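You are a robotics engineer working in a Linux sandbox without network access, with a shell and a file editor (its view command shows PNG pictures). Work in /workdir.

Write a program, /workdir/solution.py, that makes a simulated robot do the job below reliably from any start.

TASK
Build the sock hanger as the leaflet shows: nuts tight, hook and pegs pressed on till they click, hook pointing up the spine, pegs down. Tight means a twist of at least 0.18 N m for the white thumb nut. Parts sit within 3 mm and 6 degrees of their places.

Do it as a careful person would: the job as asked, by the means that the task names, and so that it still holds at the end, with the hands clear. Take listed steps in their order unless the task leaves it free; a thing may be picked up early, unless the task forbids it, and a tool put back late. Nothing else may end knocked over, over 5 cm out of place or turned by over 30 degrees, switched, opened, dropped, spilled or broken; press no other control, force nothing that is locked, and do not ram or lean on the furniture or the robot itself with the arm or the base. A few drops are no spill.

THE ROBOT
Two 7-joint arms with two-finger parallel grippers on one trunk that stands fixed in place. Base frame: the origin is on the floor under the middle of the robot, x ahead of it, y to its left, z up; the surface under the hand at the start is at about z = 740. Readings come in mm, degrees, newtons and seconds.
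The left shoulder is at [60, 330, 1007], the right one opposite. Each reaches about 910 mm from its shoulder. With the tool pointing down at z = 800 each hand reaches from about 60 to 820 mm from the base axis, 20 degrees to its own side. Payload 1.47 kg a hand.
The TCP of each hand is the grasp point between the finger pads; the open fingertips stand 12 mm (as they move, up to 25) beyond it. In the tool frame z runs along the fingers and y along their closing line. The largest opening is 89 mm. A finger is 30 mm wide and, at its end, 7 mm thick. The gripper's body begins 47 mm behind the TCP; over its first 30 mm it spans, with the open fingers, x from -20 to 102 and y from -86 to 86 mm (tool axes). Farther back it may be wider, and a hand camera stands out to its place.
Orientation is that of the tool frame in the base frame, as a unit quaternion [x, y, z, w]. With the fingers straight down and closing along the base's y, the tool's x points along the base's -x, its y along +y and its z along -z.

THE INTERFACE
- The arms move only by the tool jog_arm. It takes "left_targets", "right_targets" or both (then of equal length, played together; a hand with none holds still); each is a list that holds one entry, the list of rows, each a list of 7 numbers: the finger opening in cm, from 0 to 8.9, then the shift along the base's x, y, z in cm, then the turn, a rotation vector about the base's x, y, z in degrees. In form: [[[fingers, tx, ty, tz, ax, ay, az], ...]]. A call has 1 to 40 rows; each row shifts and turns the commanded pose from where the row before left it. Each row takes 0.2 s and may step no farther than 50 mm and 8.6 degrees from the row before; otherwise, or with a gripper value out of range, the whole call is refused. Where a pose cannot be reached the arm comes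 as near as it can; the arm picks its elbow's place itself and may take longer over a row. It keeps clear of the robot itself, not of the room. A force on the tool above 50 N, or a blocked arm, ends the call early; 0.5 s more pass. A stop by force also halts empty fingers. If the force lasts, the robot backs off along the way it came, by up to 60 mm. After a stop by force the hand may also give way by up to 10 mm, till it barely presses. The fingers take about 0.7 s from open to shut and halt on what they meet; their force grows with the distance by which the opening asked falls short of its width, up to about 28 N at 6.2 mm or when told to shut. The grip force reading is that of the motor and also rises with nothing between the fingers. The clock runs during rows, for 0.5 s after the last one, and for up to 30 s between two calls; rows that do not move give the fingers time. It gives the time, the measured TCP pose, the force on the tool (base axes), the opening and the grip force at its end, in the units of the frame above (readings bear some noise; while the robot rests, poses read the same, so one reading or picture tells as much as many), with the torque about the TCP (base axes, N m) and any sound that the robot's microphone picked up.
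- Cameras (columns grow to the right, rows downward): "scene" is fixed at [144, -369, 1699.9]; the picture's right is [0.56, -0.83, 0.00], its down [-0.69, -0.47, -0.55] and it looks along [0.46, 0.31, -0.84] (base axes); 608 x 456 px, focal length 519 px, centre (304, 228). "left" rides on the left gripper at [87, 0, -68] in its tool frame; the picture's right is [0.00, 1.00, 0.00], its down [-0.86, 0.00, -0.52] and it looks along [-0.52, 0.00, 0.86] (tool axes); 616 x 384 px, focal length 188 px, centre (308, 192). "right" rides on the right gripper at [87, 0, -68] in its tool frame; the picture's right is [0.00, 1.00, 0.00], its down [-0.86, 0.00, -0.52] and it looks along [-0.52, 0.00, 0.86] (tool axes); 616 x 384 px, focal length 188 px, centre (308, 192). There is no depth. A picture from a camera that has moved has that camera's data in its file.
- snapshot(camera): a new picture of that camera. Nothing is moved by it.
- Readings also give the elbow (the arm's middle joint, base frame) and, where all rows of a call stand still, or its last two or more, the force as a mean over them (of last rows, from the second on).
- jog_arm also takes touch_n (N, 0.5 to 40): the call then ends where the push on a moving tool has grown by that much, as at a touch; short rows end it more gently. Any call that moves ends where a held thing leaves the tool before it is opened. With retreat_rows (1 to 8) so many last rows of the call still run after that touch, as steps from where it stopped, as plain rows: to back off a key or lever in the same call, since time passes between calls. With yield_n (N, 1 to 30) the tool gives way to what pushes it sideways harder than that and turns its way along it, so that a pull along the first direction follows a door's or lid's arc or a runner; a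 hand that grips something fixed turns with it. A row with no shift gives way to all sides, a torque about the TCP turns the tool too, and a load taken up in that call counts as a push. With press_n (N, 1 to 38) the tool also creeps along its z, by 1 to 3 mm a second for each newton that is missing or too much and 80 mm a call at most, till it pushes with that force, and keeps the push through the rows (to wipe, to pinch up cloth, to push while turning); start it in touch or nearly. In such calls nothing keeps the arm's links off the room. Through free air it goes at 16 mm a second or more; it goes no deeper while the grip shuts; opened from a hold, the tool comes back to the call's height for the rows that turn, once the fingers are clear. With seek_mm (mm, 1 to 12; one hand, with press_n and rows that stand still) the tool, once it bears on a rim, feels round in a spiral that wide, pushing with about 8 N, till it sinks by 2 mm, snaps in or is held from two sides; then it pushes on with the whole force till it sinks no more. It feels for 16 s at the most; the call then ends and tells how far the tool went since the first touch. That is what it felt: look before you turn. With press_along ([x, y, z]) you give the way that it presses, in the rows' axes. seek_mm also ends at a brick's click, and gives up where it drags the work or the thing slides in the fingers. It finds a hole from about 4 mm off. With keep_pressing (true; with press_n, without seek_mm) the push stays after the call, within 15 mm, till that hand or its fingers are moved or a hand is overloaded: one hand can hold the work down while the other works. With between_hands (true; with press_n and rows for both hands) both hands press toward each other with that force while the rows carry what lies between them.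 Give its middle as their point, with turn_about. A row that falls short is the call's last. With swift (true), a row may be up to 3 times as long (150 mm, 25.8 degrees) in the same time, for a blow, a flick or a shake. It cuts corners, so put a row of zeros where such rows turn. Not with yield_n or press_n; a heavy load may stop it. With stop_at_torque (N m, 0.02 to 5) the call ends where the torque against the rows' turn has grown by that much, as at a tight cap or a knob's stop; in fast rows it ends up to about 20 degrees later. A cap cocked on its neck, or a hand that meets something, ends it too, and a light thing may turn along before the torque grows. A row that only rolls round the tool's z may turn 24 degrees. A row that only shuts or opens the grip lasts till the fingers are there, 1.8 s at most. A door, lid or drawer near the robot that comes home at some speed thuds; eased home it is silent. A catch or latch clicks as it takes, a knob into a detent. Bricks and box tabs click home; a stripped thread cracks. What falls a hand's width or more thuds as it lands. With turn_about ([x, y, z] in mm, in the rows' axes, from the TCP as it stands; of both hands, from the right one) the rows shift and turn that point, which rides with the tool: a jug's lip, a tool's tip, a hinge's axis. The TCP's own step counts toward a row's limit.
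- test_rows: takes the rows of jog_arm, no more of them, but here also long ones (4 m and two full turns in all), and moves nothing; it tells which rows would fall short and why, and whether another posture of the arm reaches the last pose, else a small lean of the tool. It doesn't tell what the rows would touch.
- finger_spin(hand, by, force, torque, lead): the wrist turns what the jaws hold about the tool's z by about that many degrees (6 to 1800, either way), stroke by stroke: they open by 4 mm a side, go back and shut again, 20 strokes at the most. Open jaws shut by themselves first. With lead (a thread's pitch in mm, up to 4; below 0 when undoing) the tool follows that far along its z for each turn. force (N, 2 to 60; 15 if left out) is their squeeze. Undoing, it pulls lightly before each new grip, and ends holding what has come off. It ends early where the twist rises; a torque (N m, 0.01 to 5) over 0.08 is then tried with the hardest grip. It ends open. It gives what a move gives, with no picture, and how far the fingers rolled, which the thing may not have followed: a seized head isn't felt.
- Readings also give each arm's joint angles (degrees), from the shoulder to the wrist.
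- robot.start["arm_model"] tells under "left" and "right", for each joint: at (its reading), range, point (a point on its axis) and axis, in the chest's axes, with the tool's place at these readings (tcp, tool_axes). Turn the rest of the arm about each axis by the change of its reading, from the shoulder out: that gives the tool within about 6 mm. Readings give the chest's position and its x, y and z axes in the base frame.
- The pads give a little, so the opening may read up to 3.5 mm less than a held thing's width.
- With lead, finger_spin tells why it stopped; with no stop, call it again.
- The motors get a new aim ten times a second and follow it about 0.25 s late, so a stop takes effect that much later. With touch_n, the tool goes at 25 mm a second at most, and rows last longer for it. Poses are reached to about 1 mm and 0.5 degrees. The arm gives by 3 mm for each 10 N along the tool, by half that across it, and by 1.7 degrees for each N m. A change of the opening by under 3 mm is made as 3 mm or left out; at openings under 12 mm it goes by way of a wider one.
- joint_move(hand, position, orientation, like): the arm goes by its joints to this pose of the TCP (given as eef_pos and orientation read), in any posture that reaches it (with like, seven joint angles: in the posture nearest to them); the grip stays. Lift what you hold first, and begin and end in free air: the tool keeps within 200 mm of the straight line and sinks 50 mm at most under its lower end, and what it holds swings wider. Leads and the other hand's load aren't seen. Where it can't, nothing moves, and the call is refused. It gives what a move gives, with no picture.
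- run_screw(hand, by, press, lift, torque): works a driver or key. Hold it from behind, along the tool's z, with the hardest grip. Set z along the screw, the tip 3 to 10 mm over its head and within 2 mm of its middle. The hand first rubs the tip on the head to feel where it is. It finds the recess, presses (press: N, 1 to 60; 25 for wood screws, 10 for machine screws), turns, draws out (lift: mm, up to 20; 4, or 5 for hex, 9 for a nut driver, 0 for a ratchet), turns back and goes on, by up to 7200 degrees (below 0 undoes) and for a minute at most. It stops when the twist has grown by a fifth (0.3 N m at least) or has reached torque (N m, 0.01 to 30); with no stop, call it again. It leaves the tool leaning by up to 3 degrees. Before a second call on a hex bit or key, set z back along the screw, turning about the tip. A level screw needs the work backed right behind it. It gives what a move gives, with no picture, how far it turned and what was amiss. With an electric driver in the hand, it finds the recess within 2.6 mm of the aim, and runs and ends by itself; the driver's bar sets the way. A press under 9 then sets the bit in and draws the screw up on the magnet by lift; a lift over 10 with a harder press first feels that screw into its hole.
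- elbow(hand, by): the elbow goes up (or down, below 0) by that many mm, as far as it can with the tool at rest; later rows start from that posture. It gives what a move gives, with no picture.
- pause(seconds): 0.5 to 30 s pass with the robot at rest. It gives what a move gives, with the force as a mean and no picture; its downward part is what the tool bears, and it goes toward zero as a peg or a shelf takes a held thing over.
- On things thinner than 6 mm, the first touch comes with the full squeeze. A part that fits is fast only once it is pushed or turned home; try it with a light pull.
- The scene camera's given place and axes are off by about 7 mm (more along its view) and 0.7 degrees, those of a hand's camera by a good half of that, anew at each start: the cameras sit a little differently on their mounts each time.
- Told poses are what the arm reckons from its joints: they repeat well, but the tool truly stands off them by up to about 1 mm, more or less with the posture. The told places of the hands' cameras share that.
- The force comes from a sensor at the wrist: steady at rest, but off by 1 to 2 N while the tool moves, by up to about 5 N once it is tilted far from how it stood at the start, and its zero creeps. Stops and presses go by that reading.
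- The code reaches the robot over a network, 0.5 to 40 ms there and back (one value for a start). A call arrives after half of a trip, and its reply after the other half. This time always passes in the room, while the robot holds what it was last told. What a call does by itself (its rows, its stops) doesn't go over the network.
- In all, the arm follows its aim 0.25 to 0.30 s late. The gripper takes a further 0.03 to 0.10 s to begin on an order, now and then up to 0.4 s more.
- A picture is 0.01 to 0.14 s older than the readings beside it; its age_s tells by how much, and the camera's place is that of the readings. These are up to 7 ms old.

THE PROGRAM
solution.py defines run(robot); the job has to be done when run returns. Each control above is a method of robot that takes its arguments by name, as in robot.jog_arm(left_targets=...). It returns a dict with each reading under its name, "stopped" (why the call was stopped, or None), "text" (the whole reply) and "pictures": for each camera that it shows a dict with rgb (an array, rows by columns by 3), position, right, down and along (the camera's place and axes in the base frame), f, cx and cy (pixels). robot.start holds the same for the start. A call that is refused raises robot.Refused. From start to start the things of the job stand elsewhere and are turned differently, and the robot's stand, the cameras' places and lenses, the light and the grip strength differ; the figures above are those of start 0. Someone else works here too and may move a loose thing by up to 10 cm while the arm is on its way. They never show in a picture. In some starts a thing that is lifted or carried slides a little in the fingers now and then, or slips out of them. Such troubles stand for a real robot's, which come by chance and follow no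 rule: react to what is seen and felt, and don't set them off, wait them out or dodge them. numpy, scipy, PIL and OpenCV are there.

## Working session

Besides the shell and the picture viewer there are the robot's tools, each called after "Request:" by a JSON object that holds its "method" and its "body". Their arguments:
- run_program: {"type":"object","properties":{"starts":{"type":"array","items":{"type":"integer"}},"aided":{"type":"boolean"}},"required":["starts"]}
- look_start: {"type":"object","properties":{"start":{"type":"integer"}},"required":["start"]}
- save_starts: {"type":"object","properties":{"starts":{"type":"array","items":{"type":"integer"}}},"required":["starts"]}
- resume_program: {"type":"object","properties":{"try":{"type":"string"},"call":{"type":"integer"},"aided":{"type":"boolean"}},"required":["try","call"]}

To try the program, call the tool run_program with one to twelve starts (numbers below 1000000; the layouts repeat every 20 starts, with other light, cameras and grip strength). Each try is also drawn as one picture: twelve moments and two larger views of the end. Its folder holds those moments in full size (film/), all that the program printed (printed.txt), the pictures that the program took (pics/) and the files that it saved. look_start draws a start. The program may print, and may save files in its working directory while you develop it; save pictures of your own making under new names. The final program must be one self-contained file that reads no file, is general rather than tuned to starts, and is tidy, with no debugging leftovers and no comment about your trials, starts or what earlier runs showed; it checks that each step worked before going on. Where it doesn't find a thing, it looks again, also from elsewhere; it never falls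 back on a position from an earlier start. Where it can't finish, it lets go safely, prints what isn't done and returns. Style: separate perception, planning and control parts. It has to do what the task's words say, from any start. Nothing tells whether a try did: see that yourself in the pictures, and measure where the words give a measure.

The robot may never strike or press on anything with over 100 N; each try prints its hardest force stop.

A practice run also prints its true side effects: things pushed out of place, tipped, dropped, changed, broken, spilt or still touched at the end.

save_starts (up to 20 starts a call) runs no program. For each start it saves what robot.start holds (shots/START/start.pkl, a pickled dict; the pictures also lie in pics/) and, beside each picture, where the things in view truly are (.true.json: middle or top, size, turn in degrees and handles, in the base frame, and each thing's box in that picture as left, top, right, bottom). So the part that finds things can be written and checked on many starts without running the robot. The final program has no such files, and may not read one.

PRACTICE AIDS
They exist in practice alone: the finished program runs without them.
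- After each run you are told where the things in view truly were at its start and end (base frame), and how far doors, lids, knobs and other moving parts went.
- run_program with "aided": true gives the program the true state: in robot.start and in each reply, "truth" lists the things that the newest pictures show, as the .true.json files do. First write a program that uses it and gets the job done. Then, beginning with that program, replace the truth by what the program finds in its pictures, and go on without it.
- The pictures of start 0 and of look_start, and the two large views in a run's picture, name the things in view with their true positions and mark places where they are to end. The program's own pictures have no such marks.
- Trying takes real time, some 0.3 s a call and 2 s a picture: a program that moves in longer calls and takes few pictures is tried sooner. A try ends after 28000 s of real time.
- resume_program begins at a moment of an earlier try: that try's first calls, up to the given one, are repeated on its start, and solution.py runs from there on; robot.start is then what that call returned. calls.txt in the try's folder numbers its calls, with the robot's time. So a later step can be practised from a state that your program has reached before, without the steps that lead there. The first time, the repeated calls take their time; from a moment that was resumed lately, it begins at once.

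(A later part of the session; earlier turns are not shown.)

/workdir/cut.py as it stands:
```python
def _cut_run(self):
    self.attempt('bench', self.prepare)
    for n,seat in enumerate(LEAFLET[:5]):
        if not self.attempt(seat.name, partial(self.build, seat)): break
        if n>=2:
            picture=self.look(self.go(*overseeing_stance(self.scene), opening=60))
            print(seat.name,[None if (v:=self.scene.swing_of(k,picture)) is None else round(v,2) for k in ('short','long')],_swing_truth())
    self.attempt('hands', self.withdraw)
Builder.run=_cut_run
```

```bash
cd /workdir; cat src/40_planning.py
```

```text
# ======================================================================================================
# Planning
# ======================================================================================================

HEADROOM = 46.0         # hands and what they carry travel this far above the board
ELBOW_ROOM = 20.0       # parts lie this far apart, so that a finger fits between them
RELAY_COST = 6.0        # of laying a part down and taking it anew
X, Y, Z = np.eye(3)

# A grip: the point between the pads, their closing line, the part's width there, how far the tips reach below.
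# Each kind's first grip is the one that it is built in with; the others serve to move it or to turn it over.
Grip = namedtuple('Grip', 'point across width below')
Hold = namedtuple('Hold', 'hand grip stance opening width held cost fits', defaults=[False])
Release = namedtuple('Release', 'cost pitch tilt')


def bar_grips(kind):
    between_tabs = np.mean(PIN_X[kind][:2])
    return [Grip((0, 0, 11), Y, 18, 3), Grip((0, 0, 7), Z, 14, 5),
            *(Grip((side * between_tabs, 0, 7), Y, 12, 4) for side in (-1, 1)),
            *(Grip((side * PIN_X[kind][0], -16, 1.2), X, 12, 5) for side in (-1, 1))]


GRIPS = {
    'spine': [Grip((0, -18, 3), X, 22, 2.2), *(Grip((0, y, 5), X, 22, 3.5) for y in STUD_Y.values()),
              Grip((0, STUD_Y['short'], 20), Y, 8, 6)],
    'short': bar_grips('short'),
    'long': bar_grips('long'),
    'nut': [*(Grip((0, 0, 10), direction(angle), 27, 5) for angle in range(0, 180, 15)), Grip((0, 0, 9), Z, 18, 6)],
    'hook': [Grip((0, 0, 11), X, 18, 5), Grip((0, 47.7, 5), X, 55.3, 3.5)],
    'peg': [Grip((0, -13, 5.5), X, 19, 4), Grip((0, -26, 6), Y, 64.3, 6), Grip((0, -44, 5.5), X, 12, 4),
            Grip((0, -30, 5.5), Z, 11.2, 6)],
}
# The tool's pitch, and where across the pads the part is held: when the tool leans, at their lower corner.
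LEANS = ((0, 0), (0, -9), (0, 9), (15, -8), (-15, 8), (30, -10), (-30, 10), (42, -10))
CLEARING = {hand: Stance(np.array([470.0, 190.0 * side, TABLE_Z + 300]), 0.0, 0.0) for hand, side in SIDE.items()}


def cheapest(candidates, surcharge):
    """Of (cost, choice) pairs the choice that costs least with its surcharge; None if all of those are endless."""
    least, best = np.inf, None
    for cost, choice in sorted(candidates, key=lambda candidate: candidate[0]):
        if cost >= least:
            break
        if (total := cost + surcharge(choice)) < least:
            least, best = total, choice
    return best


def hand_points(stance, opening, held=None):
    """Points on the gripper and on what it holds, the latter given in the tool frame."""
    points = gripper_skin(round(opening))
    return apply(stance.pose, np.vstack([points, held.cloud[::5], held.hull]) if held else points)


def clearance(stance, opening, points):
    """The least distance of the points from the gripper."""
    if not len(points):
        return np.inf
    local, boxes = apply(inverse(stance.pose), points)[:, None], gripper_boxes(opening)
    return np.linalg.norm(np.maximum(np.maximum(boxes[:, 0] - local, local - boxes[:, 1]), 0), axis=2).min()


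def clouds_near(scene, spot, but):
    near = [part.cloud for part in scene.parts if part is not but and gap(part.middle, spot) < part.shape.radius + 130]
    return np.vstack(near + [np.zeros((0, 3))])


def effort(scene, hand, stance):
    """Like the arm's strain, but also one where the forearm is about to touch a wall."""
    return max(strain(hand, stance), (48 - scene.bench.room_for_arm(stance)) / 38)


def hardship(scene, hand, stance, opening, held=None):
    """What it costs the hand to work in that stance; endless if it can't."""
    worst = effort(scene, hand, stance)
    if worst < 1 and strain(hand, stance.raised(HEADROOM)) < 1.4:
        if scene.bench.room(hand_points(stance, opening, held)) > 10:
            return 1.5 * worst
    return np.inf


def is_feasible(scene, hand, stance, opening):
    return hardship(scene, hand, stance, opening) < np.inf


def holds(scene, part, grips, leans, skews=(0,)):
    """All ways for either hand to take the part, clear of everything else; fingers that close askew swing it round."""
    found, others = [], clouds_near(scene, part.middle, but=part)
    for grip, swing, (pitch, aside), skew in product(grips, (90, -90), leans, skews):
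        across, point = part.pose[:3, :3] @ grip.across, apply(part.pose, grip.point)
        if abs(across[2]) > 0.6:
            continue
        sin, cos = np.sin(np.radians(pitch)), np.cos(np.radians(pitch))
        opening = min(grip.width + 13 + 6 * abs(across[2]) + 0.6 * abs(skew), 88)
        tip = max(fingertip(grip.width), fingertip(opening))
        depth = (grip.below - FINGER_HALF_WIDTH * abs(sin) - aside * sin) / cos
        stance = Stance.placing((aside, 0, tip - depth), point, wrapped(bearing(across) + skew + swing), pitch)
        skin = np.vstack([hand_points(stance, width) for width in (opening, grip.width)])
        stance = stance.raised(max(0, (scene.bench.ground_z(skin, margin=3) + 0.6 - skin[:, 2]).max()))
        hardships = {hand: cost for hand in SIDE if (cost := hardship(scene, hand, stance, opening)) < np.inf}
        if not hardships:
            continue

        local = apply(inverse(stance.pose), part.cloud)
        bite = local[(np.abs(local[:, 0]) < FINGER_HALF_WIDTH) & (np.abs(local[:, 1]) < opening / 2)
                     & (local[:, 2] < fingertip(grip.width) - 1.5), 1]
        room = min(clearance(stance, opening, others), clearance(stance, grip.width, others),
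                   clearance(stance, opening, part.cloud) + 2)
        if not len(bite) or np.ptp(bite) < grip.width * np.hypot(*across[:2]) - 2.2 or room < 2.5:
            continue

        levelling = Rotation.align_vectors([direction(bearing(across) + skew)], [across])[0].as_matrix()
        held = part.at(inverse(stance.pose) @ pose_of(point, levelling) @ shifted(*-point) @ part.pose)
        width = max(grip.width, np.ptp(bite) * (abs(across[2]) < 0.1))
        cost = (abs(pitch) / 15 + abs(aside) / 18 + 3 * abs(across[2]) + max(0, 6 - room) / 2
                + gap(point, apply(part.pose, part.shape.weight_at)) / 40 + 0.7 * (grip.width != grips[0].width)
                + abs(skew) * grip.width / 300)
        found += [Hold(hand, grip, stance, opening, width, held, cost + extra + max(0, -SIDE[hand] * point[1]) / 150)
                  for hand, extra in hardships.items()]
    return found


def seat_pose(scene, seat, site):
    """Where the seat's part is to end; `site` stands in for the spine until that is in place."""
    if seat.parent is None:
        return site
    if seat.parent in scene.built:
        return scene.built[seat.parent].pose @ seat.place
    return seat_pose(scene, next(other for other in LEAFLET if other.name == seat.parent), site) @ seat.place


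def stance_for(held, pose, hand):
    """The upright stance that brings the held part to the pose; a nut may have any yaw."""
    facing = heading(hand, pose[:3, 3]) if held.kind == 'nut' else Stance.near(pose @ inverse(held.pose)).facing
    return Stance.placing(held.pose[:3, 3], pose[:3, 3], facing)


def is_on_stud(part, pose):
    """Whether a bar hangs askew on the stud of that seat; lifted off, it would jam and take the spine along."""
    if pose is None or part.kind not in PIN_X:
        return False
    off = inverse(pose) @ part.pose
    return np.hypot(*off[:2, 3]) < 5 and off[2, 3] < FITS[part.kind].entry and max(tilt_of(off), abs(yaw_of(off))) < 25


def fitting_holds(scene, part, pose):
    """The holds with which the part can go straight to that pose."""
    if tilt_of(part.pose) > 3:
        return []
    found = holds(scene, part, GRIPS[part.kind][:-1 if part.kind == 'nut' else 1], LEANS[:1])
    if part.kind in ('peg', 'hook'):        # the camera has to stand out on the far side of the hanger
        found = [hold for hold in found if hold.held.pose[0, 1] > 0]
    extras = [hardship(scene, hold.hand, stance_for(hold.held, pose, hold.hand), hold.opening, hold.held)
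              for hold in found]
    return [hold._replace(cost=hold.cost + extra, fits=True) for hold, extra in zip(found, extras) if extra < np.inf]


def release(hold):
    """The pitch at which to let go of the held part so that it ends most nearly face up."""
    up, options = hold.held.pose[:3, 2], []
    upright = float(np.clip(bearing((-up[2], up[0])), -25, 60))
    is_face_up = tilt_of(hold.stance.pose @ hold.held.pose) < 3
    for pitch in (upright,) if is_face_up else (hold.stance.pitch, upright, -25, 60, 75):
        stance = Stance((0, 0, 0), 0, pitch)
        part = hold.held.at(stance.pose @ hold.held.pose)
        rest = max((part.shape.settled(turned('y', slip) @ part.pose) for slip in (-7, 7)), key=tilt_of)
        drop = max(0, part.hull[:, 2].min() - hand_points(stance, hold.grip.width)[:, 2].min())
        cost = (tilt_of(rest) / 10 + angle_between(rest[2, :3], part.pose[2, :3]) / 12 + drop / 3
                + abs(pitch - hold.stance.pitch) / 200 + 6 * (pitch > 60))
        options.append(Release(cost, pitch, tilt_of(rest)))
    return min(options)


def moving_holds(scene, part):
    """The holds with which the part can be laid elsewhere; those that turn it face up cost least."""
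    grips = GRIPS[part.kind]
    return [hold._replace(cost=hold.cost + release(hold).cost + hold.grip.width / 100)
            for hold in holds(scene, part, grips, LEANS) or holds(scene, part, grips, LEANS, (18, -18, 32, -32))]


def best_hold(scene, part, pose, bias):
    """The best way to take the part, if it can straight to `pose`; None if there is none. `bias` adds to the costs."""
    found = [] if pose is None else fitting_holds(scene, part, pose)
    if not found or min(hold.cost + bias(hold) for hold in found) > RELAY_COST:
        found += [hold._replace(cost=hold.cost + RELAY_COST) for hold in moving_holds(scene, part)]
    return min((hold._replace(cost=hold.cost + bias(hold)) for hold in found), key=lambda hold: hold.cost, default=None)


def next_part(scene, seat, site, bias):
    """The part to take next for that seat, if any, and the pose that it is to reach: None if it is only in the way."""
    pose = seat_pose(scene, seat, site)
    blocking = in_the_way(scene, seat.kind, pose)
    if len(blocking) > 1 or (blocking and blocking[0].kind != seat.kind):
        wanted, pose = [part for part in blocking if part.kind != seat.kind] or blocking, None
    else:
        wanted = blocking or scene.loose_ones(seat.kind)
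    ranked = [(hold.cost + gap(part.middle, site[:3, 3]) / 100, part) for part in wanted
              if (hold := best_hold(scene, part, pose, bias))]
    if ranked:
        return min(ranked, key=lambda entry: entry[0])[1], pose
    for part in wanted:
        if not part.examined:
            return part, pose
        for other in in_the_way(scene, part.kind, part.pose):
            if other is not part and best_hold(scene, other, None, bias):
                return other, None
    return None, None


def finished_hanger(scene, site):
    return [Part(seat.kind, seat_pose(scene, seat, site)) for seat in LEAFLET]


def free_ground(scene, reserved):
    """A map of how much room a part laid there would have; the edge of the board leaves none."""
    bench, taken = scene.bench, np.zeros(GRID_SIZE, np.uint8)
    for other in scene.parts + reserved:
        fill(taken, (other.hull[:, :2] - GRID_CORNER) / GRID_CELL, 1)
    cells = grid_points(bench.table_z)
    off_board = outside(bench.board, cells)
    standing = np.min([outside(planes, cells) for planes in bench.leaflets + bench.walls], axis=0)
    on_table = np.minimum(np.minimum(off_board - 5, -outside(bench.table, cells) - 20), standing - 80)
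    support = np.where(off_board < 0, ELBOW_ROOM - 6 - off_board, on_table)
    return np.minimum(GRID_CELL * cv2.distanceTransform(1 - taken, cv2.DIST_L2, 5), support)


def resting_place(scene, part, hold, reserved, goal):
    """The stance in which the hand lays the part down, handy for taking it on to `goal`; None if there is none."""
    bench, room, (_, pitch, tilt) = scene.bench, free_ground(scene, reserved), release(hold)
    spots = grid_points(bench.board_z)[::5, ::5][room[::5, ::5] > 12]
    next_hands = [hand for hand in SIDE if gap(goal, SHOULDER[hand]) < 700] or list(SIDE)
    awkward = np.min([np.abs(np.linalg.norm((spots - SHOULDER[hand])[:, :2], axis=1) - 510)
                      + np.maximum(0, -SIDE[hand] * spots[:, 1]) / 2 for hand in next_hands], axis=0)
    spot_cost = (np.linalg.norm(spots - goal, axis=1) / 300 + np.linalg.norm(spots - part.middle, axis=1) / 600
                 + np.maximum(0, awkward - 140) / 15 + 2 * (outside(bench.board, spots) > 0))
    ranked = []
    for facing in range(-180, 180, 15):
        lying = hold.held.at(Stance((0, 0, 0), facing, pitch).pose @ hold.held.pose)
        outline = np.unique(((lying.cloud - lying.middle)[:, :2] / 6).round(), axis=0) * 6
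        cells = ((spots[:, None, :2] + outline - GRID_CORNER) / GRID_CELL).round().astype(int)
        ease = room[cells[..., 1].clip(0, GRID_SIZE[0] - 1), cells[..., 0].clip(0, GRID_SIZE[1] - 1)].min(1)
        askew = abs(wrapped(bearing(lying.pose[:3, 2 if 40 < tilt < 140 else 1]) - bench.ahead))
        cost = (spot_cost + np.maximum(0, 35 - ease) / 10 + 5 * (ease < ELBOW_ROOM) + max(0, askew - 45) / 25
                + abs(wrapped(facing - hold.stance.facing)) / 360)
        lowest = hand_points(Stance((0, 0, 0), facing, pitch), hold.grip.width, hold.held)[:, 2].min()
        places = (spots - lying.middle) * (1, 1, 0) + UP * (bench.ground_z(spots) - lowest)[:, None]
        ranked += [(cost[i], Stance(places[i], facing, pitch)) for i in np.flatnonzero(ease > 12)]

    def surcharge(stance):
        cost = hardship(scene, hold.hand, stance, hold.opening, hold.held)
        is_free = cost < np.inf and clearance(stance, hold.opening, clouds_near(scene, stance.position, but=part)) > 6
        return 1.5 * cost if is_free else np.inf

    return cheapest(ranked, surcharge)


def in_the_way(scene, kind, pose, margin=ELBOW_ROOM - 3):
    """The loose parts that lie where a part of this kind is to go."""
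    place = cKDTree(apply(pose, SHAPES[kind].cloud)[:, :2])
    return [part for part in scene.loose if place.query(part.cloud[:, :2])[0].min() < margin]


def site_cost(scene, site):
    """How ill a pose of the spine suits the job: all seats have to be on the board and within reach."""
    cost = abs(wrapped(bearing(site[:3, 1]) - scene.bench.ahead)) / 10
    for part in finished_hanger(Scene(scene.bench), site):
        overhang = outside(scene.bench.board, part.hull).max()
        spans = {hand: gap(part.pose[:3, 3], SHOULDER[hand]) + max(0, -SIDE[hand] * part.pose[1, 3] - 150) * 4
                 for hand in SIDE}
        if overhang > 12 or min(spans.values()) > 700:
            return np.inf
        nearby = [other.middle[1] for other in scene.loose_ones(part.kind)] or [0]
        handy = spans['left' if np.median(nearby) > 0 else 'right']
        cost += max(0, overhang + 4) / 20 + min(max(0, handy - 670) / 40, 1)
    return cost


def choose_site(scene):
    """The pose of the spine, hook away from the robot, at which the fewest parts have to be cleared away."""
    bench, order = scene.bench, [seat.kind for seat in LEAFLET]
    plan = [cKDTree(part.cloud[:, :2]) for part in finished_hanger(Scene(bench), np.eye(4))]
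    ranked = []
    for x, y in product(range(380, 700, 8), range(-120, 121, 12)):
        site = level(x, y, bench.board_z, bench.ahead - 90)
        if (cost := site_cost(scene, site)) < np.inf:
            for part in scene.loose:
                local = apply(inverse(site), part.cloud[::6])[:, :2]
                earlier = plan[:order.index(part.kind)] if np.abs(local).min(0).max() < 180 else []
                if any(seat.query(local)[0].min() < ELBOW_ROOM for seat in earlier):
                    cost += 2 if part.kind in PIN_X else 1
            ranked.append((cost + x / 200 + abs(y) / 200, x, y))
    if not ranked:
        raise Setback('the board has no place within reach to build on')
    return level(*min(ranked)[1:], bench.board_z, bench.ahead - 90)


def viewpoint(scene, target, at_hand, merit_of):
    """The hand and stance for a close picture of the target; `merit_of` may favour some places of the camera."""
    ranked = []
    sight_lines = [np.array([right, down, 1]) for right in (0, 0.6, -0.6) for down in (-0.15, -0.55)]
    for hand, swing, pitch, lift in product(SIDE, range(-120, 121, 30), (0, -25, 20, 40), (0, 40, 80)):
        stance = Stance(np.zeros(3), heading(hand, target) + swing, pitch)
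        stance = stance.raised(scene.bench.board_z + HEADROOM + lift - hand_points(stance, 0)[:, 2].min())
        camera = stance.pose @ CAMERA
        for line in sight_lines:
            sight = camera[:3, :3] @ line
            eye = target + sight * (camera[2, 3] - target[2]) / sight[2]
            blur = np.sum((eye - target) ** 2) / (eye - target)[2] / 188
            cost = blur + abs(pitch) / 200 + abs(swing) / 400 + gap(eye, SHOULDER[hand]) / 1000 - merit_of(eye)
            ranked.append((cost + 0.4 * (hand != at_hand), (hand, stance.moved(eye - camera[:3, 3]))))
    best = cheapest(ranked, lambda choice: hardship(scene, *choice, opening=10))
    if best is None:
        raise Setback('no camera gets near enough')
    return best


def side_views(part):
    """Two merits of a camera's place: for looking at the part aslant from one of its long sides, and from the other."""
    middle, length = part.middle, bearing(part.pose[:3, 0 if part.kind in PIN_X else 1])
    return [lambda eye, across=direction(length + side): 3 * min(unit(eye - middle) @ across, 0.7)
            for side in (-90, 90)]


def parking_stance(scene, hand):
    """Out of the other hand's way, and far enough ahead that the elbow doesn't swing back and out to a wall."""
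    stances = [Stance(np.array([490.0, y * SIDE[hand], TABLE_Z + 250]), 0.0, 0.0) for y in range(400, 279, -20)]
    return next((stance for stance in stances if scene and scene.bench.room_for_arm(stance) > 50), stances[-1])


def way_in(hand, start):
    """The way to the parking stance; a hand that starts far out may be behind the end of a wall, and goes round it."""
    parking = parking_stance(None, hand)
    beyond = max(0, SIDE[hand] * (start.position[1] - parking.position[1]))
    back = start.moved(-X * min(beyond / 5, 30))
    inside = back.moved(-Y * SIDE[hand] * beyond)
    return back, inside._replace(facing=heading(hand, inside.position) + wrist_roll(hand, start)), parking


def survey_stances(hand):
    return [Stance.placing(CAMERA[:3, 3], (x, y * SIDE[hand], TABLE_Z + 350), 0.0, pitch)
            for x, y, pitch in ((530, 285, 15), (530, 100, 15), (670, 100, 30), (670, 285, 30))]


def search_spots(scene):
    """Spots all over the table, in an order that is quick to visit."""
    spots = grid_points(scene.bench.board_z)[::55, 20::50]
    spots[1::2] = spots[1::2, ::-1]
    return [spot for spot in spots.reshape(-1, 3) if outside(scene.bench.table, spot) < 0 < scene.bench.room(spot)]


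def probing_stance(scene, hand):
    """The shut fingertips on a bare spot of the board."""
    spots = grid_points(scene.bench.board_z)[::5, ::5].reshape(-1, 3)
    taken = cKDTree(np.vstack([part.cloud for part in scene.parts] + [np.zeros((1, 3))]))
    room = np.minimum(taken.query(spots)[0], -outside(scene.bench.board, spots))
    spot = spots[np.argmax(np.minimum(room, 45) - np.linalg.norm(spots[:, :2] - (520, 100 * SIDE[hand]), axis=1) / 25)]
    return Stance.placing((0, 0, fingertip(0)), spot, heading(hand, spot))


def calibration_tours(scene, hand, targets):
    """Sets of stances that show some of the targets from three sides, the richest first."""
    ranked = []
    for target in targets:
        ahead, above = heading(hand, target.middle), target.middle + UP * 145
        tour = [Stance.placing(CAMERA[:3, 3], above + direction(ahead + swing) * beyond, ahead + swing)
                for swing, beyond in ((-95, 15), (0, 15), (0, 90), (95, 15))]
        if all(is_feasible(scene, hand, stance, 0) for stance in tour):
            company = sum(gap(other.middle, target.middle) < 120 for other in targets)
            ranked.append((gap(target.middle, (500, 100 * SIDE[hand])) / 120 - min(company, 4), tour))
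    return [tour for _, tour in sorted(ranked, key=lambda entry: entry[0])]


def holding_stance(scene, hand, kind, work):
    """The edge of the shut fingertips on the hand's own end of a bar, leaning away from the work; None if too far."""
    bar = scene.built[f'{kind} bar'].pose
    outward = bar[:3, 0] * np.sign(bar[1, 0]) * SIDE[hand]
    spot = bar[:3, 3] + outward * (BAR_HALF_LENGTH[kind] - 6) + UP * BEAM_HEIGHT
    away = bearing(outward + unit(spot - work.position))
    stances = [Stance.placing((FINGER_HALF_WIDTH, 0, fingertip(0)), spot, away + swing, -25.0)
               for swing in (0, 10, -10, 20, -20, 30, -30)]
    return next((stance for stance in stances if is_feasible(scene, hand, stance, 0)), None)


def two_handed_roles(scene, kind, stance_of):
    """The hand that pins a bar of the hanger and the one that works, in the stance that `stance_of` gives it."""
    roles = [(holder, worker) for holder, worker in (('right', 'left'), ('left', 'right'))
             if holding_stance(scene, holder, kind, stance_of(worker))
             and is_feasible(scene, worker, stance_of(worker), 0)]
    if not roles:
        raise Setback('the hands cannot both get at the hanger')
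    return min(roles, key=lambda role: gap(stance_of(role[1]).position, SHOULDER[role[1]]) - 60 * (role[1] == 'left'))


def spinning_stance(place, hand):
    """The fingers round a nut, wherever it is on its thread."""
    return Stance.placing((0, 0, fingertip(28)), apply(place, (0, 0, 10.5)), heading(hand, place[:3, 3]))


def pressing_stance(scene, part, hands):
    """The hand and stance with which a hook or peg is pressed on."""
    point, opening = PRESSES[part.kind]
    stance = Stance.placing((0, 0, fingertip(opening)), apply(part.pose, point), bearing(part.pose[:3, 1]))
    for hand in hands:
        if is_feasible(scene, hand, stance, opening):
            return hand, stance, opening
    raise Setback('no hand can press there')


def overseeing_stance(scene):
    """The hand and stance whose camera looks along the spine and sees the bars from end to end."""
    spine = scene.built['spine'].pose
    stance = Stance.placing(CAMERA[:3, 3], apply(spine, (0, 40, 165)), bearing(spine[:3, 1]))
    return min(SIDE, key=lambda hand: effort(scene, hand, stance) + gap(stance.position, SHOULDER[hand]) / 1000), stance


def squaring_stance(scene):
    """The fingers round the spine between its bars."""
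    grip, spine = GRIPS['spine'][0], scene.built['spine'].pose
    return Stance.placing((0, 0, fingertip(grip.width) - grip.below), apply(spine, grip.point), bearing(spine[:3, 1]))


def between(hand, start, goal):
    """Stances along a straight move, rolling the way round that the wrist allows."""
    swing = heading(hand, goal.position) - heading(hand, start.position)
    turn = wrist_roll(hand, goal) - wrist_roll(hand, start) + swing
    count = 2 + int(max(gap(start.position, goal.position) / 30, abs(turn) / 12, abs(goal.pitch - start.pitch) / 12))
    return [Stance(start.position + share * (goal.position - start.position), start.facing + share * turn,
                   start.pitch + share * (goal.pitch - start.pitch)) for share in np.linspace(0, 1, count)]


def detours(first, last):
    """Ways from one stance to another, as the stops in between: straight, or turning upright at a spot nearer by."""
    yield []
    for back, inward in ((0, 0), (70, 0), (140, 0), (70, 100), (140, 200)):
        ends = [stance.position - (back, np.clip(stance.position[1], -inward, inward), 0) for stance in (last, first)]
        for spot in (*ends, np.mean(ends, axis=0)):
            arrival, departure = first._replace(position=spot), last._replace(position=spot)
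            yield [arrival, departure]
            yield [arrival._replace(pitch=0), departure._replace(pitch=0)]


def route(scene, hand, start, goal, opening, held=None):
    """Stances that lead up from the start, over everything, round leaflet and walls, and down to the goal."""
    turn = abs(wrapped(goal.facing - start.facing)) + abs(goal.pitch - start.pitch)
    if gap(start.position, goal.position) < 12 and turn < 10:
        return [goal]
    floor = scene.bench.board_z + HEADROOM

    def lifted(stance):
        return stance.raised(max(0, floor - hand_points(stance, opening, held)[:, 2].min()))

    first, last = lifted(start), lifted(goal)
    bearable = max(0.7, effort(scene, hand, first), effort(scene, hand, last)) + 0.1
    best = None
    for way in detours(first, last):
        stops = [first, *map(lifted, way), last]
        steps = [step for a, b in zip(stops, stops[1:]) for step in between(hand, a, b)]
        swept = np.vstack([hand_points(step, opening, held) for step in steps])
        room = min(scene.bench.room(swept), 12)
        score = room - 20 * max(0, max(effort(scene, hand, step) for step in steps) - bearable)
        if best is None or score > best[0] + 2:
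            best = score, room, [stop.raised(max(0, floor - 8 - swept[:, 2].min())) for stop in stops]
        if best[0] > 9:
            break
    if best[1] < -5:
        raise Setback('there is no free way')
    return best[2] + [goal]
```

```bash
cd /workdir; python3 judge.py runs/032_start*; grep -n "def swing_of" -A28 src/30_perception.py; ./build.sh dbg; cat cut.py >> solution.py; python3 -c "import solution"
```

```text
runs/032_start44 swing short -0.36 long -0.33 | peg off: to spine 1.7 to own bar 1.2 | worst angle 2.3 | heights ok
runs/032_start48 swing short -0.10 long 0.68 | peg off: to spine 2.0 to own bar 0.9 | worst angle 2.6 | heights ok
runs/032_start60 swing short -0.12 long -1.04 | peg off: to spine 2.9 to own bar 0.9 | worst angle 2.3 | heights ok
runs/032_start61 swing short -0.25 long -0.36 | peg off: to spine 1.3 to own bar 1.0 | worst angle 3.0 | heights ok
runs/032_start62 swing short -0.18 long -0.15 | peg off: to spine 1.2 to own bar 1.0 | worst angle 1.2 | heights ok
runs/032_start63 swing short -0.05 long -1.01 | peg off: to spine 2.8 to own bar 1.5 | worst angle 2.3 | heights ok
runs/032_start65 swing short -0.58 long -0.05 | peg off: to spine 1.9 to own bar 1.5 | worst angle 2.9 | heights ok
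runs/032_start67 swing short -0.17 long -0.99 | peg off: to spine 2.8 to own bar 1.2 | worst angle 1.9 | heights ok
runs/032_start69 swing short -0.13 long 0.65 | peg off: to spine 1.8 to own bar 1.3 | worst angle 1.7 | heights ok
runs/032_start71 swing short -0.24 long 0.23 | peg off: to spine 1.3 to own bar 0.9 | worst angle 2.3 | heights ok
runs/032_start73 swing short 0.05 long 0.75 | peg off: to spine 2.4 to own bar 0.8 | worst angle 2.2 | heights ok
runs/032_start76 swing short 0.22 long -0.80 | peg off: to spine 2.3 to own bar 1.2 | worst angle 4.3 | heights ok
563:    def swing_of(self, kind, picture):
564-        """By how many degrees a bar is out of square with the spine; None if the picture doesn't tell."""
565-        bare, frame = self._bare_frame(picture), [copy(part) for part in self.frame]
566-        fit(frame, [bare], LYING)
567-        spine, bar = frame[0], next(part for part in frame if part.kind == kind)
568-        between_bars = bare.behind([body for part in frame[1:] for body in part.bodies])
569-        for part, view in ((spine, between_bars), (bar, bare)):
570-            fit([part], [view], LYING, NARROW_SEARCH)
571-            if agreement([part], [view]) < 0.6 * SURE:
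572-                return None
573-        return yaw_of(inverse(spine.pose) @ bar.pose)
574-
575-    def locate_seat(self, seat, picture):
576-        """The seat's pose as this very picture shows the frame round it; None if it doesn't show."""
577-        parent, own = self.built[seat.parent], self.built.get(seat.name)
578-        believed = parent.pose @ seat.place
579-        carriers = [copy(part) for part in (self.frame if parent.kind == 'spine' else [parent]) if part is not own]
580-        view = self._bare_frame(picture).behind(own.bodies if own else []).around(believed[:3, 3], 100)
581-        fit(carriers, [view], ANCHORED)
582-        pose = carriers[0].pose @ seat.place
583-        return level(*pose[:2, 3], believed[2, 3], yaw_of(pose)) if agreement(carriers, [view]) > 0.75 * SURE else None
584-
585-    @staticmethod
586-    def misfit(kind, place, picture):
587-        """How far, in mm and degrees, a part is off its place; without end if it doesn't show there."""
588-        ways = [shifted(z=z) for z in (0, 4, 8)] if kind == 'nut' else [turned('z', swing) for swing in (0, 7, -7)]
589-        guesses = [Part(kind, place @ way) for way in ways]
590-        for guess in guesses:
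591-            fit([guess], [picture], ON_STUD if kind == 'nut' else ANCHORED)
2371 solution.py
```

Request:
{"method": "run_program", "body": {"starts": [48,60,63,67,73,76], "aided": true}}

```text
start 48: the program ran to its end; ended at 846 s after 278 calls; force stops 0; side effects: none; picture: runs/033_start48/film.png
truly, at the start (base frame, mm): white hanger spine middle [649.0, 96.0, 763.0], turned 123.0 degrees; short teal bar middle [542.0, 465.0, 754.0], turned 165.0 degrees; long teal bar middle [615.0, 332.0, 757.0], turned 0.0 degrees; white thumb nut middle [546.0, 255.0, 759.0], turned 22.0 degrees; pink hanger peg middle [765.0, -128.0, 756.0], turned -111.0 degrees; pink hanger peg middle [495.0, -293.0, 756.0], turned -171.0 degrees; pink hanger peg middle [753.0, -218.0, 756.0], turned 18.0 degrees; pink hanger peg middle [714.0, -398.0, 746.0], turned -61.0 degrees; white thumb nut middle [533.0, 5.0, 759.0], turned -135.0 degrees; pink hanger peg middle [643.0, -112.0, 756.0], turned 3.0 degrees; pink hanger peg middle [643.0, -183.0, 756.0], turned -117.0 degrees; pink hanger peg middle [621.0, -241.0, 756.0], turned -90.0 degrees; pink hanger peg middle [582.0, -398.0, 746.0], turned -74.0 degrees; pink hanger peg middle [523.0, -113.0, 756.0], turned 77.0 degrees; pink hanger peg middle [671.0, -330.0, 756.0], turned 98.0 degrees; white hanger hook middle [666.0, 210.0, 758.0], turned -179.0 degrees
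truly, at the end (base frame, mm): white hanger spine middle [601.0, -11.0, 764.0], turned -86.0 degrees; short teal bar middle [621.0, -9.0, 757.0], turned -86.0 degrees; long teal bar middle [533.0, -16.0, 757.0], turned -86.0 degrees; white thumb nut middle [540.0, -15.0, 773.0], turned 47.0 degrees; pink hanger peg middle [765.0, -128.0, 756.0], turned -111.0 degrees; pink hanger peg middle [496.0, -293.0, 756.0], turned -171.0 degrees; pink hanger peg middle [754.0, -218.0, 756.0], turned 18.0 degrees; pink hanger peg middle [714.0, -398.0, 746.0], turned -61.0 degrees; white thumb nut middle [627.0, -9.0, 773.0], turned 170.0 degrees; pink hanger peg middle [540.0, -211.0, 756.0], turned -61.0 degrees; pink hanger peg middle [643.0, -183.0, 756.0], turned -117.0 degrees; pink hanger peg middle [621.0, -241.0, 756.0], turned -90.0 degrees; pink hanger peg middle [582.0, -398.0, 746.0], turned -74.0 degrees; pink hanger peg middle [671.0, -330.0, 756.0], turned 98.0 degrees; white hanger hook middle [666.0, 210.0, 758.0], turned -179.0 degrees; black parts board middle [615.0, 58.0, 745.0], turned -90.0 degrees
long bar [0.99, 0.33] [1.0, 0.0, 112.0, -46.0]
nut of the short bar [0.12, -0.93] [0.0, -1.0, 110.0, 256.0]
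nut of the long bar: the left hand was stopped in row 7 (left hand): the held thing left the tool; the commanded pose is now the measured one
nut of the long bar: no hand can get hold of the part
nut of the long bar [0.1, -0.22] [0.0, 0.0, 133.0, 256.0]
t 845.7 cpu 122

start 60: the program ran to its end; ended at 756 s after 233 calls; force stops 0; side effects: none; picture: runs/033_start60/film.png
truly, at the start (base frame, mm): white hanger spine middle [680.0, 2.0, 763.0], turned -13.0 degrees; short teal bar middle [693.0, 455.0, 756.0], turned 148.0 degrees; long teal bar middle [653.0, 326.0, 757.0], turned -2.0 degrees; white thumb nut middle [679.0, 144.0, 759.0], turned 124.0 degrees; pink hanger peg middle [767.0, -69.0, 756.0], turned 58.0 degrees; pink hanger peg middle [627.0, -310.0, 756.0], turned 63.0 degrees; pink hanger peg middle [623.0, -400.0, 746.0], turned 80.0 degrees; pink hanger peg middle [734.0, -345.0, 746.0], turned 106.0 degrees; white thumb nut middle [537.0, 191.0, 759.0], turned -104.0 degrees; pink hanger peg middle [639.0, -121.0, 756.0], turned 84.0 degrees; pink hanger peg middle [743.0, -279.0, 756.0], turned -84.0 degrees; pink hanger peg middle [450.0, -156.0, 746.0], turned 8.0 degrees; pink hanger peg middle [545.0, -303.0, 756.0], turned -30.0 degrees; pink hanger peg middle [524.0, -125.0, 756.0], turned -34.0 degrees; pink hanger peg middle [523.0, -218.0, 756.0], turned -54.0 degrees; white hanger hook middle [490.0, 125.0, 758.0], turned -79.0 degrees
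truly, at the end (base frame, mm): white hanger spine middle [610.0, -12.0, 764.0], turned -90.0 degrees; short teal bar middle [630.0, -11.0, 757.0], turned -90.0 degrees; long teal bar middle [541.0, -13.0, 757.0], turned -89.0 degrees; white thumb nut middle [636.0, -12.0, 773.0], turned 84.0 degrees; pink hanger peg middle [628.0, -310.0, 756.0], turned 63.0 degrees; pink hanger peg middle [623.0, -400.0, 746.0], turned 80.0 degrees; pink hanger peg middle [734.0, -345.0, 746.0], turned 106.0 degrees; white thumb nut middle [548.0, -12.0, 773.0], turned 172.0 degrees; pink hanger peg middle [645.0, -195.0, 756.0], turned -149.0 degrees; pink hanger peg middle [744.0, -279.0, 756.0], turned -83.0 degrees; pink hanger peg middle [450.0, -156.0, 746.0], turned 8.0 degrees; pink hanger peg middle [546.0, -303.0, 756.0], turned -30.0 degrees; pink hanger peg middle [523.0, -218.0, 756.0], turned -54.0 degrees; white hanger hook middle [615.0, 195.0, 758.0], turned -44.0 degrees; black parts board middle [615.0, 58.0, 745.0], turned -90.0 degrees
long bar [0.11, -0.08] [-1.0, -1.0, 214.0, -14.0]
nut of the short bar [0.43, 0.18] [0.0, 0.0, 175.0, -12.0]
nut of the long bar [0.41, 0.61] [0.0, 1.0, 174.0, 262.0]
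t 756.1 cpu 89

start 63: the program ran to its end; ended at 703 s after 198 calls; force stops 0; side effects: none; picture: runs/033_start63/film.png
truly, at the start (base frame, mm): white hanger spine middle [622.0, -5.0, 763.0], turned 75.0 degrees; short teal bar middle [590.0, 442.0, 757.0], turned -147.0 degrees; long teal bar middle [565.0, 332.0, 757.0], turned 0.0 degrees; white thumb nut middle [389.0, 216.0, 749.0], turned -135.0 degrees; pink hanger peg middle [633.0, -116.0, 756.0], turned -105.0 degrees; pink hanger peg middle [451.0, -366.0, 746.0], turned -161.0 degrees; pink hanger peg middle [703.0, -151.0, 756.0], turned -166.0 degrees; pink hanger peg middle [591.0, -301.0, 756.0], turned -125.0 degrees; white thumb nut middle [512.0, 183.0, 759.0], turned 70.0 degrees; pink hanger peg middle [414.0, -122.0, 756.0], turned -10.0 degrees; pink hanger peg middle [468.0, -271.0, 756.0], turned -93.0 degrees; pink hanger peg middle [650.0, -241.0, 756.0], turned -96.0 degrees; pink hanger peg middle [421.0, -235.0, 756.0], turned 84.0 degrees; pink hanger peg middle [514.0, -129.0, 756.0], turned -100.0 degrees; pink hanger peg middle [700.0, -377.0, 746.0], turned -110.0 degrees; white hanger hook middle [662.0, 89.0, 758.0], turned -114.0 degrees
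truly, at the end (base frame, mm): white hanger spine middle [546.0, 1.0, 764.0], turned -85.0 degrees; short teal bar middle [565.0, 2.0, 757.0], turned -85.0 degrees; long teal bar middle [478.0, -4.0, 757.0], turned -87.0 degrees; white thumb nut middle [484.0, -4.0, 773.0], turned 161.0 degrees; pink hanger peg middle [633.0, -116.0, 756.0], turned -105.0 degrees; pink hanger peg middle [451.0, -366.0, 746.0], turned -161.0 degrees; pink hanger peg middle [703.0, -151.0, 756.0], turned -166.0 degrees; pink hanger peg middle [592.0, -301.0, 756.0], turned -124.0 degrees; white thumb nut middle [572.0, 3.0, 773.0], turned 30.0 degrees; pink hanger peg middle [414.0, -122.0, 756.0], turned -10.0 degrees; pink hanger peg middle [468.0, -271.0, 756.0], turned -93.0 degrees; pink hanger peg middle [651.0, -241.0, 756.0], turned -96.0 degrees; pink hanger peg middle [422.0, -235.0, 756.0], turned 84.0 degrees; pink hanger peg middle [555.0, -165.0, 756.0], turned -90.0 degrees; pink hanger peg middle [700.0, -377.0, 746.0], turned -110.0 degrees; white hanger hook middle [663.0, 89.0, 758.0], turned -114.0 degrees
long bar [0.01, -0.15] [0.0, 0.0, -45.0, 160.0]
nut of the short bar [-0.18, -0.0] [0.0, 0.0, -45.0, 115.0]
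nut of the long bar [-0.24, -1.96] [0.0, -2.0, 246.0, 115.0]
t 702.9 cpu 79

start 67: the program ran to its end; ended at 693 s after 198 calls; force stops 0; side effects: none; picture: runs/033_start67/film.png
truly, at the start (base frame, mm): white hanger spine middle [617.0, -94.0, 763.0], turned 101.0 degrees; short teal bar middle [555.0, 357.0, 756.0], turned -33.0 degrees; long teal bar middle [565.0, 232.0, 757.0], turned 0.0 degrees; white thumb nut middle [668.0, 13.0, 759.0], turned -53.0 degrees; pink hanger peg middle [717.0, -210.0, 756.0], turned -90.0 degrees; pink hanger peg middle [669.0, -289.0, 756.0], turned -90.0 degrees; pink hanger peg middle [486.0, -341.0, 756.0], turned -10.0 degrees; pink hanger peg middle [660.0, -349.0, 756.0], turned 76.0 degrees; white thumb nut middle [429.0, 29.0, 759.0], turned 81.0 degrees; pink hanger peg middle [586.0, -232.0, 756.0], turned 92.0 degrees; pink hanger peg middle [593.0, -343.0, 756.0], turned -173.0 degrees; pink hanger peg middle [471.0, -485.0, 746.0], turned 129.0 degrees; pink hanger peg middle [428.0, -274.0, 756.0], turned -85.0 degrees; pink hanger peg middle [473.0, -237.0, 756.0], turned -90.0 degrees; pink hanger peg middle [650.0, -476.0, 746.0], turned 51.0 degrees; white hanger hook middle [512.0, 43.0, 758.0], turned -156.0 degrees
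truly, at the end (base frame, mm): white hanger spine middle [558.0, 0.0, 764.0], turned -88.0 degrees; short teal bar middle [578.0, 0.0, 757.0], turned -88.0 degrees; long teal bar middle [491.0, -2.0, 757.0], turned -89.0 degrees; white thumb nut middle [584.0, 1.0, 773.0], turned -78.0 degrees; pink hanger peg middle [717.0, -210.0, 756.0], turned -90.0 degrees; pink hanger peg middle [669.0, -289.0, 756.0], turned -90.0 degrees; pink hanger peg middle [487.0, -341.0, 756.0], turned -10.0 degrees; pink hanger peg middle [661.0, -349.0, 756.0], turned 76.0 degrees; white thumb nut middle [496.0, -2.0, 773.0], turned 29.0 degrees; pink hanger peg middle [587.0, -232.0, 756.0], turned 92.0 degrees; pink hanger peg middle [593.0, -343.0, 756.0], turned -173.0 degrees; pink hanger peg middle [471.0, -485.0, 746.0], turned 129.0 degrees; pink hanger peg middle [428.0, -274.0, 756.0], turned -85.0 degrees; pink hanger peg middle [473.0, -237.0, 756.0], turned -90.0 degrees; pink hanger peg middle [650.0, -476.0, 746.0], turned 51.0 degrees; white hanger hook middle [645.0, 121.0, 758.0], turned -135.0 degrees
long bar [0.04, -0.09] [0.0, 0.0, 37.0, 171.0]
nut of the short bar [-0.38, -0.02] [0.0, 0.0, 10.0, 171.0]
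nut of the long bar [-0.27, -0.62] [0.0, -1.0, 10.0, 117.0]
t 693.0 cpu 85

start 73: the program ran to its end; ended at 680 s after 200 calls; force stops 0; side effects: none; picture: runs/033_start73/film.png
truly, at the start (base frame, mm): white hanger spine middle [591.0, -23.0, 763.0], turned 100.0 degrees; short teal bar middle [621.0, 356.0, 757.0], turned -1.0 degrees; long teal bar middle [620.0, 291.0, 757.0], turned -1.0 degrees; white thumb nut middle [582.0, 144.0, 759.0], turned 106.0 degrees; pink hanger peg middle [887.0, -321.0, 746.0], turned 154.0 degrees; pink hanger peg middle [550.0, -298.0, 756.0], turned -150.0 degrees; pink hanger peg middle [672.0, -443.0, 746.0], turned 161.0 degrees; pink hanger peg middle [740.0, -430.0, 746.0], turned -25.0 degrees; white thumb nut middle [533.0, 86.0, 759.0], turned -137.0 degrees; pink hanger peg middle [621.0, -179.0, 756.0], turned -91.0 degrees; pink hanger peg middle [558.0, -450.0, 746.0], turned 84.0 degrees; pink hanger peg middle [708.0, -267.0, 756.0], turned -177.0 degrees; pink hanger peg middle [476.0, -317.0, 756.0], turned 86.0 degrees; pink hanger peg middle [501.0, -172.0, 756.0], turned -138.0 degrees; pink hanger peg middle [465.0, -249.0, 756.0], turned 139.0 degrees; white hanger hook middle [699.0, 139.0, 758.0], turned -97.0 degrees
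truly, at the end (base frame, mm): white hanger spine middle [601.0, -11.0, 764.0], turned -88.0 degrees; short teal bar middle [620.0, -10.0, 757.0], turned -88.0 degrees; long teal bar middle [533.0, -14.0, 757.0], turned -88.0 degrees; white thumb nut middle [627.0, -10.0, 773.0], turned 48.0 degrees; pink hanger peg middle [887.0, -321.0, 746.0], turned 154.0 degrees; pink hanger peg middle [551.0, -298.0, 756.0], turned -150.0 degrees; pink hanger peg middle [740.0, -430.0, 746.0], turned -25.0 degrees; white thumb nut middle [539.0, -13.0, 773.0], turned -171.0 degrees; pink hanger peg middle [622.0, -178.0, 756.0], turned -91.0 degrees; pink hanger peg middle [558.0, -450.0, 746.0], turned 84.0 degrees; pink hanger peg middle [709.0, -267.0, 756.0], turned -177.0 degrees; pink hanger peg middle [477.0, -317.0, 756.0], turned 86.0 degrees; pink hanger peg middle [501.0, -172.0, 756.0], turned -138.0 degrees; pink hanger peg middle [466.0, -249.0, 756.0], turned 139.0 degrees; white hanger hook middle [700.0, 139.0, 758.0], turned -97.0 degrees
long bar [-0.15, -0.59] [0.0, -1.0, 196.0, -51.0]
nut of the short bar [-0.33, 0.59] [0.0, 1.0, 136.0, -51.0]
nut of the long bar [-0.34, -0.43] [0.0, 0.0, 136.0, -83.0]
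t 680.3 cpu 73

start 76: the program ran to its end; ended at 732 s after 221 calls; force stops 0; side effects: none; picture: runs/033_start76/film.png
truly, at the start (base frame, mm): white hanger spine middle [570.0, -148.0, 763.0], turned 66.0 degrees; short teal bar middle [581.0, 307.0, 757.0], turned 0.0 degrees; long teal bar middle [581.0, 242.0, 757.0], turned 0.0 degrees; white thumb nut middle [601.0, 11.0, 759.0], turned -72.0 degrees; pink hanger peg middle [680.0, -228.0, 756.0], turned -90.0 degrees; pink hanger peg middle [601.0, -412.0, 756.0], turned -8.0 degrees; pink hanger peg middle [488.0, -378.0, 756.0], turned -99.0 degrees; pink hanger peg middle [499.0, -439.0, 748.0], turned 27.0 degrees; white thumb nut middle [488.0, 18.0, 759.0], turned -118.0 degrees; pink hanger peg middle [582.0, -227.0, 756.0], turned -90.0 degrees; pink hanger peg middle [564.0, -401.0, 756.0], turned -1.0 degrees; pink hanger peg middle [661.0, -494.0, 746.0], turned -152.0 degrees; pink hanger peg middle [487.0, -338.0, 756.0], turned -93.0 degrees; pink hanger peg middle [484.0, -226.0, 756.0], turned -90.0 degrees; pink hanger peg middle [696.0, -380.0, 756.0], turned 96.0 degrees; white hanger hook middle [654.0, 130.0, 758.0], turned 166.0 degrees
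truly, at the end (base frame, mm): white hanger spine middle [562.0, -14.0, 764.0], turned -90.0 degrees; short teal bar middle [582.0, -14.0, 757.0], turned -89.0 degrees; long teal bar middle [495.0, -14.0, 757.0], turned -89.0 degrees; white thumb nut middle [588.0, -13.0, 773.0], turned 18.0 degrees; pink hanger peg middle [681.0, -228.0, 756.0], turned -90.0 degrees; pink hanger peg middle [601.0, -412.0, 756.0], turned -8.0 degrees; pink hanger peg middle [489.0, -378.0, 756.0], turned -99.0 degrees; pink hanger peg middle [499.0, -439.0, 748.0], turned 27.0 degrees; white thumb nut middle [500.0, -14.0, 773.0], turned 145.0 degrees; pink hanger peg middle [583.0, -227.0, 756.0], turned -90.0 degrees; pink hanger peg middle [564.0, -401.0, 756.0], turned -1.0 degrees; pink hanger peg middle [661.0, -494.0, 746.0], turned -152.0 degrees; pink hanger peg middle [487.0, -338.0, 756.0], turned -93.0 degrees; pink hanger peg middle [485.0, -226.0, 756.0], turned -90.0 degrees; pink hanger peg middle [697.0, -380.0, 756.0], turned 96.0 degrees; white hanger hook middle [654.0, 130.0, 758.0], turned 166.0 degrees
long bar [-0.31, -0.21] [0.0, 0.0, 93.0, -27.0]
nut of the short bar [0.43, -0.11] [1.0, 1.0, 107.0, -29.0]
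nut of the long bar [0.5, -0.11] [1.0, 1.0, 108.0, 235.0]
t 731.8 cpu 85
```

```bash
cd /workdir; for d in runs/032_start*; do echo $d $(grep "swing_of" $d/trace.txt | sed 's/.*-> //; s/\[.*//' | tr '\n' ' '); done; grep -n -A60 "> tighten (nut of the long" runs/033_start63/trace.txt | cut -c1-230 | head -50
```

```text
runs/032_start44 -0.51
runs/032_start48 0.53
runs/032_start60 -1.70 -1.69 -1.66 -1.63
runs/032_start61 0.02
runs/032_start62 -0.18
runs/032_start63 -1.16 -1.12 -1.15 -1.18
runs/032_start65 -0.03
runs/032_start67 -0.98 -0.97 -1.02 -0.96
runs/032_start69 0.76
runs/032_start71 0.42
runs/032_start73 0.75
runs/032_start76 -1.30 -1.27 -1.39 -1.15
```

```bash
cd /workdir; grep -n "tighten" runs/033_start63/trace.txt | cut -c1-150; n=$(grep -n "> tighten" runs/033_start63/trace.txt | tail -1 | cut -d: -f1); sed -n "$n,\$p" runs/033_start63/trace.txt | cut -c1-250 | head -50
```

```text
282:  286.3   > tighten ( nut of the short bar )
307:  462.3   < tighten  -> None 
365:  518.3   > tighten ( nut of the long bar )
394:  685.8   < tighten  -> None 
  518.3   > tighten ( nut of the long bar )
  518.3     = locate_seat ( nut of the long bar ) -> [486.7,-0.8,763.5,-88.1] 
  518.3     = misfit (nut [486.7,-0.8,763.5,-88.1] ) -> (0.67 0.00) 
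  520.6     #176 jog_arm left 2  [486.2,-0.7,844.8] F [-0.2,0.1,-0.6] w 42.3 q [55,23,-19,110,10,49,-7]    
  523.9     #177 jog_arm right 13  [576.3,-102.9,835.9] F [0.0,-0.7,1.2] w 0.0 q [24,29,-10,102,36,58,62]    
  523.9     > hold_down (right [576.6,-103.0,789.9]f-69p-25)
  524.8       #178 jog_arm right 2  [576.5,-103.3,795.7] F [-0.4,-0.9,1.0] w 0.0 q [24,33,-9,102,38,54,59]    
  526.4       #179 jog_arm right 5 {'press_n': 10, 'press_along': [0, 0, -1], 'keep_pressing': True} [577.7,-102.9,790.1] F [-3.0,-2.2,11.5] w 0.0 q [23,34,-9,102,38,53,59]    
  526.4     < hold_down  -> None 
  526.4     #180 picture 44 left
  526.4     = locate_seat ( nut of the long bar ) -> [487.4,-1.2,763.5,-88.1] 
  528.4     #181 jog_arm left 2  [487.3,-0.7,821.0] F [0.2,0.0,-0.4] w 42.3 q [55,25,-18,111,10,46,-7]    
  530.2       #182 jog_arm left 6 {'touch_n': 4} [487.4,-1.5,799.6] F [0.2,0.0,-0.4] w 42.3 q [54,27,-17,111,12,43,-8]    
  530.2     = feel_toward (left [487.4,-1.2,799.1]f-38p0) -> 0.48 
  530.2     > screw_down (left)
  592.7       #183 finger_spin left 0 {'by': 1080, 'force': 15, 'torque': 0.25, 'lead': 1.25} [486.4,-1.1,797.0] F [0.1,0.3,-0.7] w 41.1 q [0,34,42,110,-31,48,-160]    1080.0
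  652.7       #184 finger_spin left 0 {'by': 1080, 'force': 15, 'torque': 0.25, 'lead': 1.25} [484.6,-2.4,794.0] F [-0.1,0.0,-0.5] w 40.8 q [-5,37,48,110,-36,49,-168]    910.0
  677.0       #185 finger_spin left 0 {'by': 1080, 'force': 15, 'torque': 0.25, 'lead': 1.25} [484.2,-2.7,794.0] F [-0.1,-0.1,-0.7] w 40.8 q [3,33,38,110,-27,46,-118]  the twist at the wrist rose to the torque asked for  133.0
  677.0     < screw_down  -> True 
  678.2     #186 jog_arm left 3  [483.7,-2.7,839.7] F [0.0,0.0,-0.5] w 40.8 q [1,28,41,109,-23,51,-120]    
  679.4     #187 jog_arm right 3  [576.3,-103.0,831.1] F [0.2,-1.2,1.6] w 0.0 q [24,30,-10,101,36,58,63]    
  680.4     #188 jog_arm right 2  [579.3,-102.5,835.5] F [0.1,-1.0,1.2] w 0.0 q [24,30,-10,101,36,58,62]    
  681.4     #189 jog_arm right 2  [579.3,-102.4,853.6] F [-0.3,-1.1,1.2] w 0.0 q [24,28,-10,100,35,60,64]    
  681.4     > swing_to (right [579.3,-102.4,853.6]f-69p-25)
  682.6       #190 joint_move right 0  [579.7,-102.5,853.3] F [-0.5,-0.9,1.4] w 0.0 q [42,32,-33,99,46,66,57]    
  682.6     < swing_to  -> None 
  685.8     #191 jog_arm right 13  [489.3,-400.4,990.8] F [-0.5,-1.1,0.8] w 0.0 q [39,-11,-46,121,-8,67,-2]    
  685.8     #192 picture 45 left
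  685.8     scene  frame[-4.4,-1.6,1.6] err[-0.9,-1.6,-1.0,-1.6]tt0 play[0.9,-0.6]
  685.8   < tighten  -> None 
  685.8 < build  -> None 
  687.9 #193 jog_arm left 2  [484.3,-3.0,874.6] F [-0.2,0.2,-0.5] w 0.0 q [-0,25,43,108,-20,56,-122]    
  687.9 > swing_to (left [484.3,-3.0,874.6]f186p0)
  689.7   #194 joint_move left 0  [484.0,-2.8,874.7] F [0.4,0.0,-0.4] w 0.0 q [46,19,-9,108,4,53,-139]    
  689.7 < swing_to  -> None 
  695.3 #195 jog_arm left 25  [491.0,399.7,988.7] F [-0.4,-0.1,-0.5] w 0.0 q [21,-8,-28,121,-4,66,-6]    
  698.5 #196 jog_arm right 13  [498.2,-3.3,846.5] F [0.2,-1.1,0.8] w 60.0 q [57,24,-23,108,12,50,25]    
  698.5 #197 picture 46 right
  698.5 scene  frame[0.5,0.8,0.2] err[-0.4,-0.9,-1.0,-1.4]tt0 play[0.9,-0.8]
  698.5 = swing_of ( short ) -> -0.24 [0.0, -2.0, 246.0, 115.0]
  698.5 = swing_of ( long ) -> -1.96 [0.0, -2.0, 246.0, 115.0]
  702.9 #198 jog_arm right 13  [490.2,-400.7,990.0] F [0.0,-1.0,1.0] w 0.0 q [39,-11,-46,121,-9,66,-2]    
```

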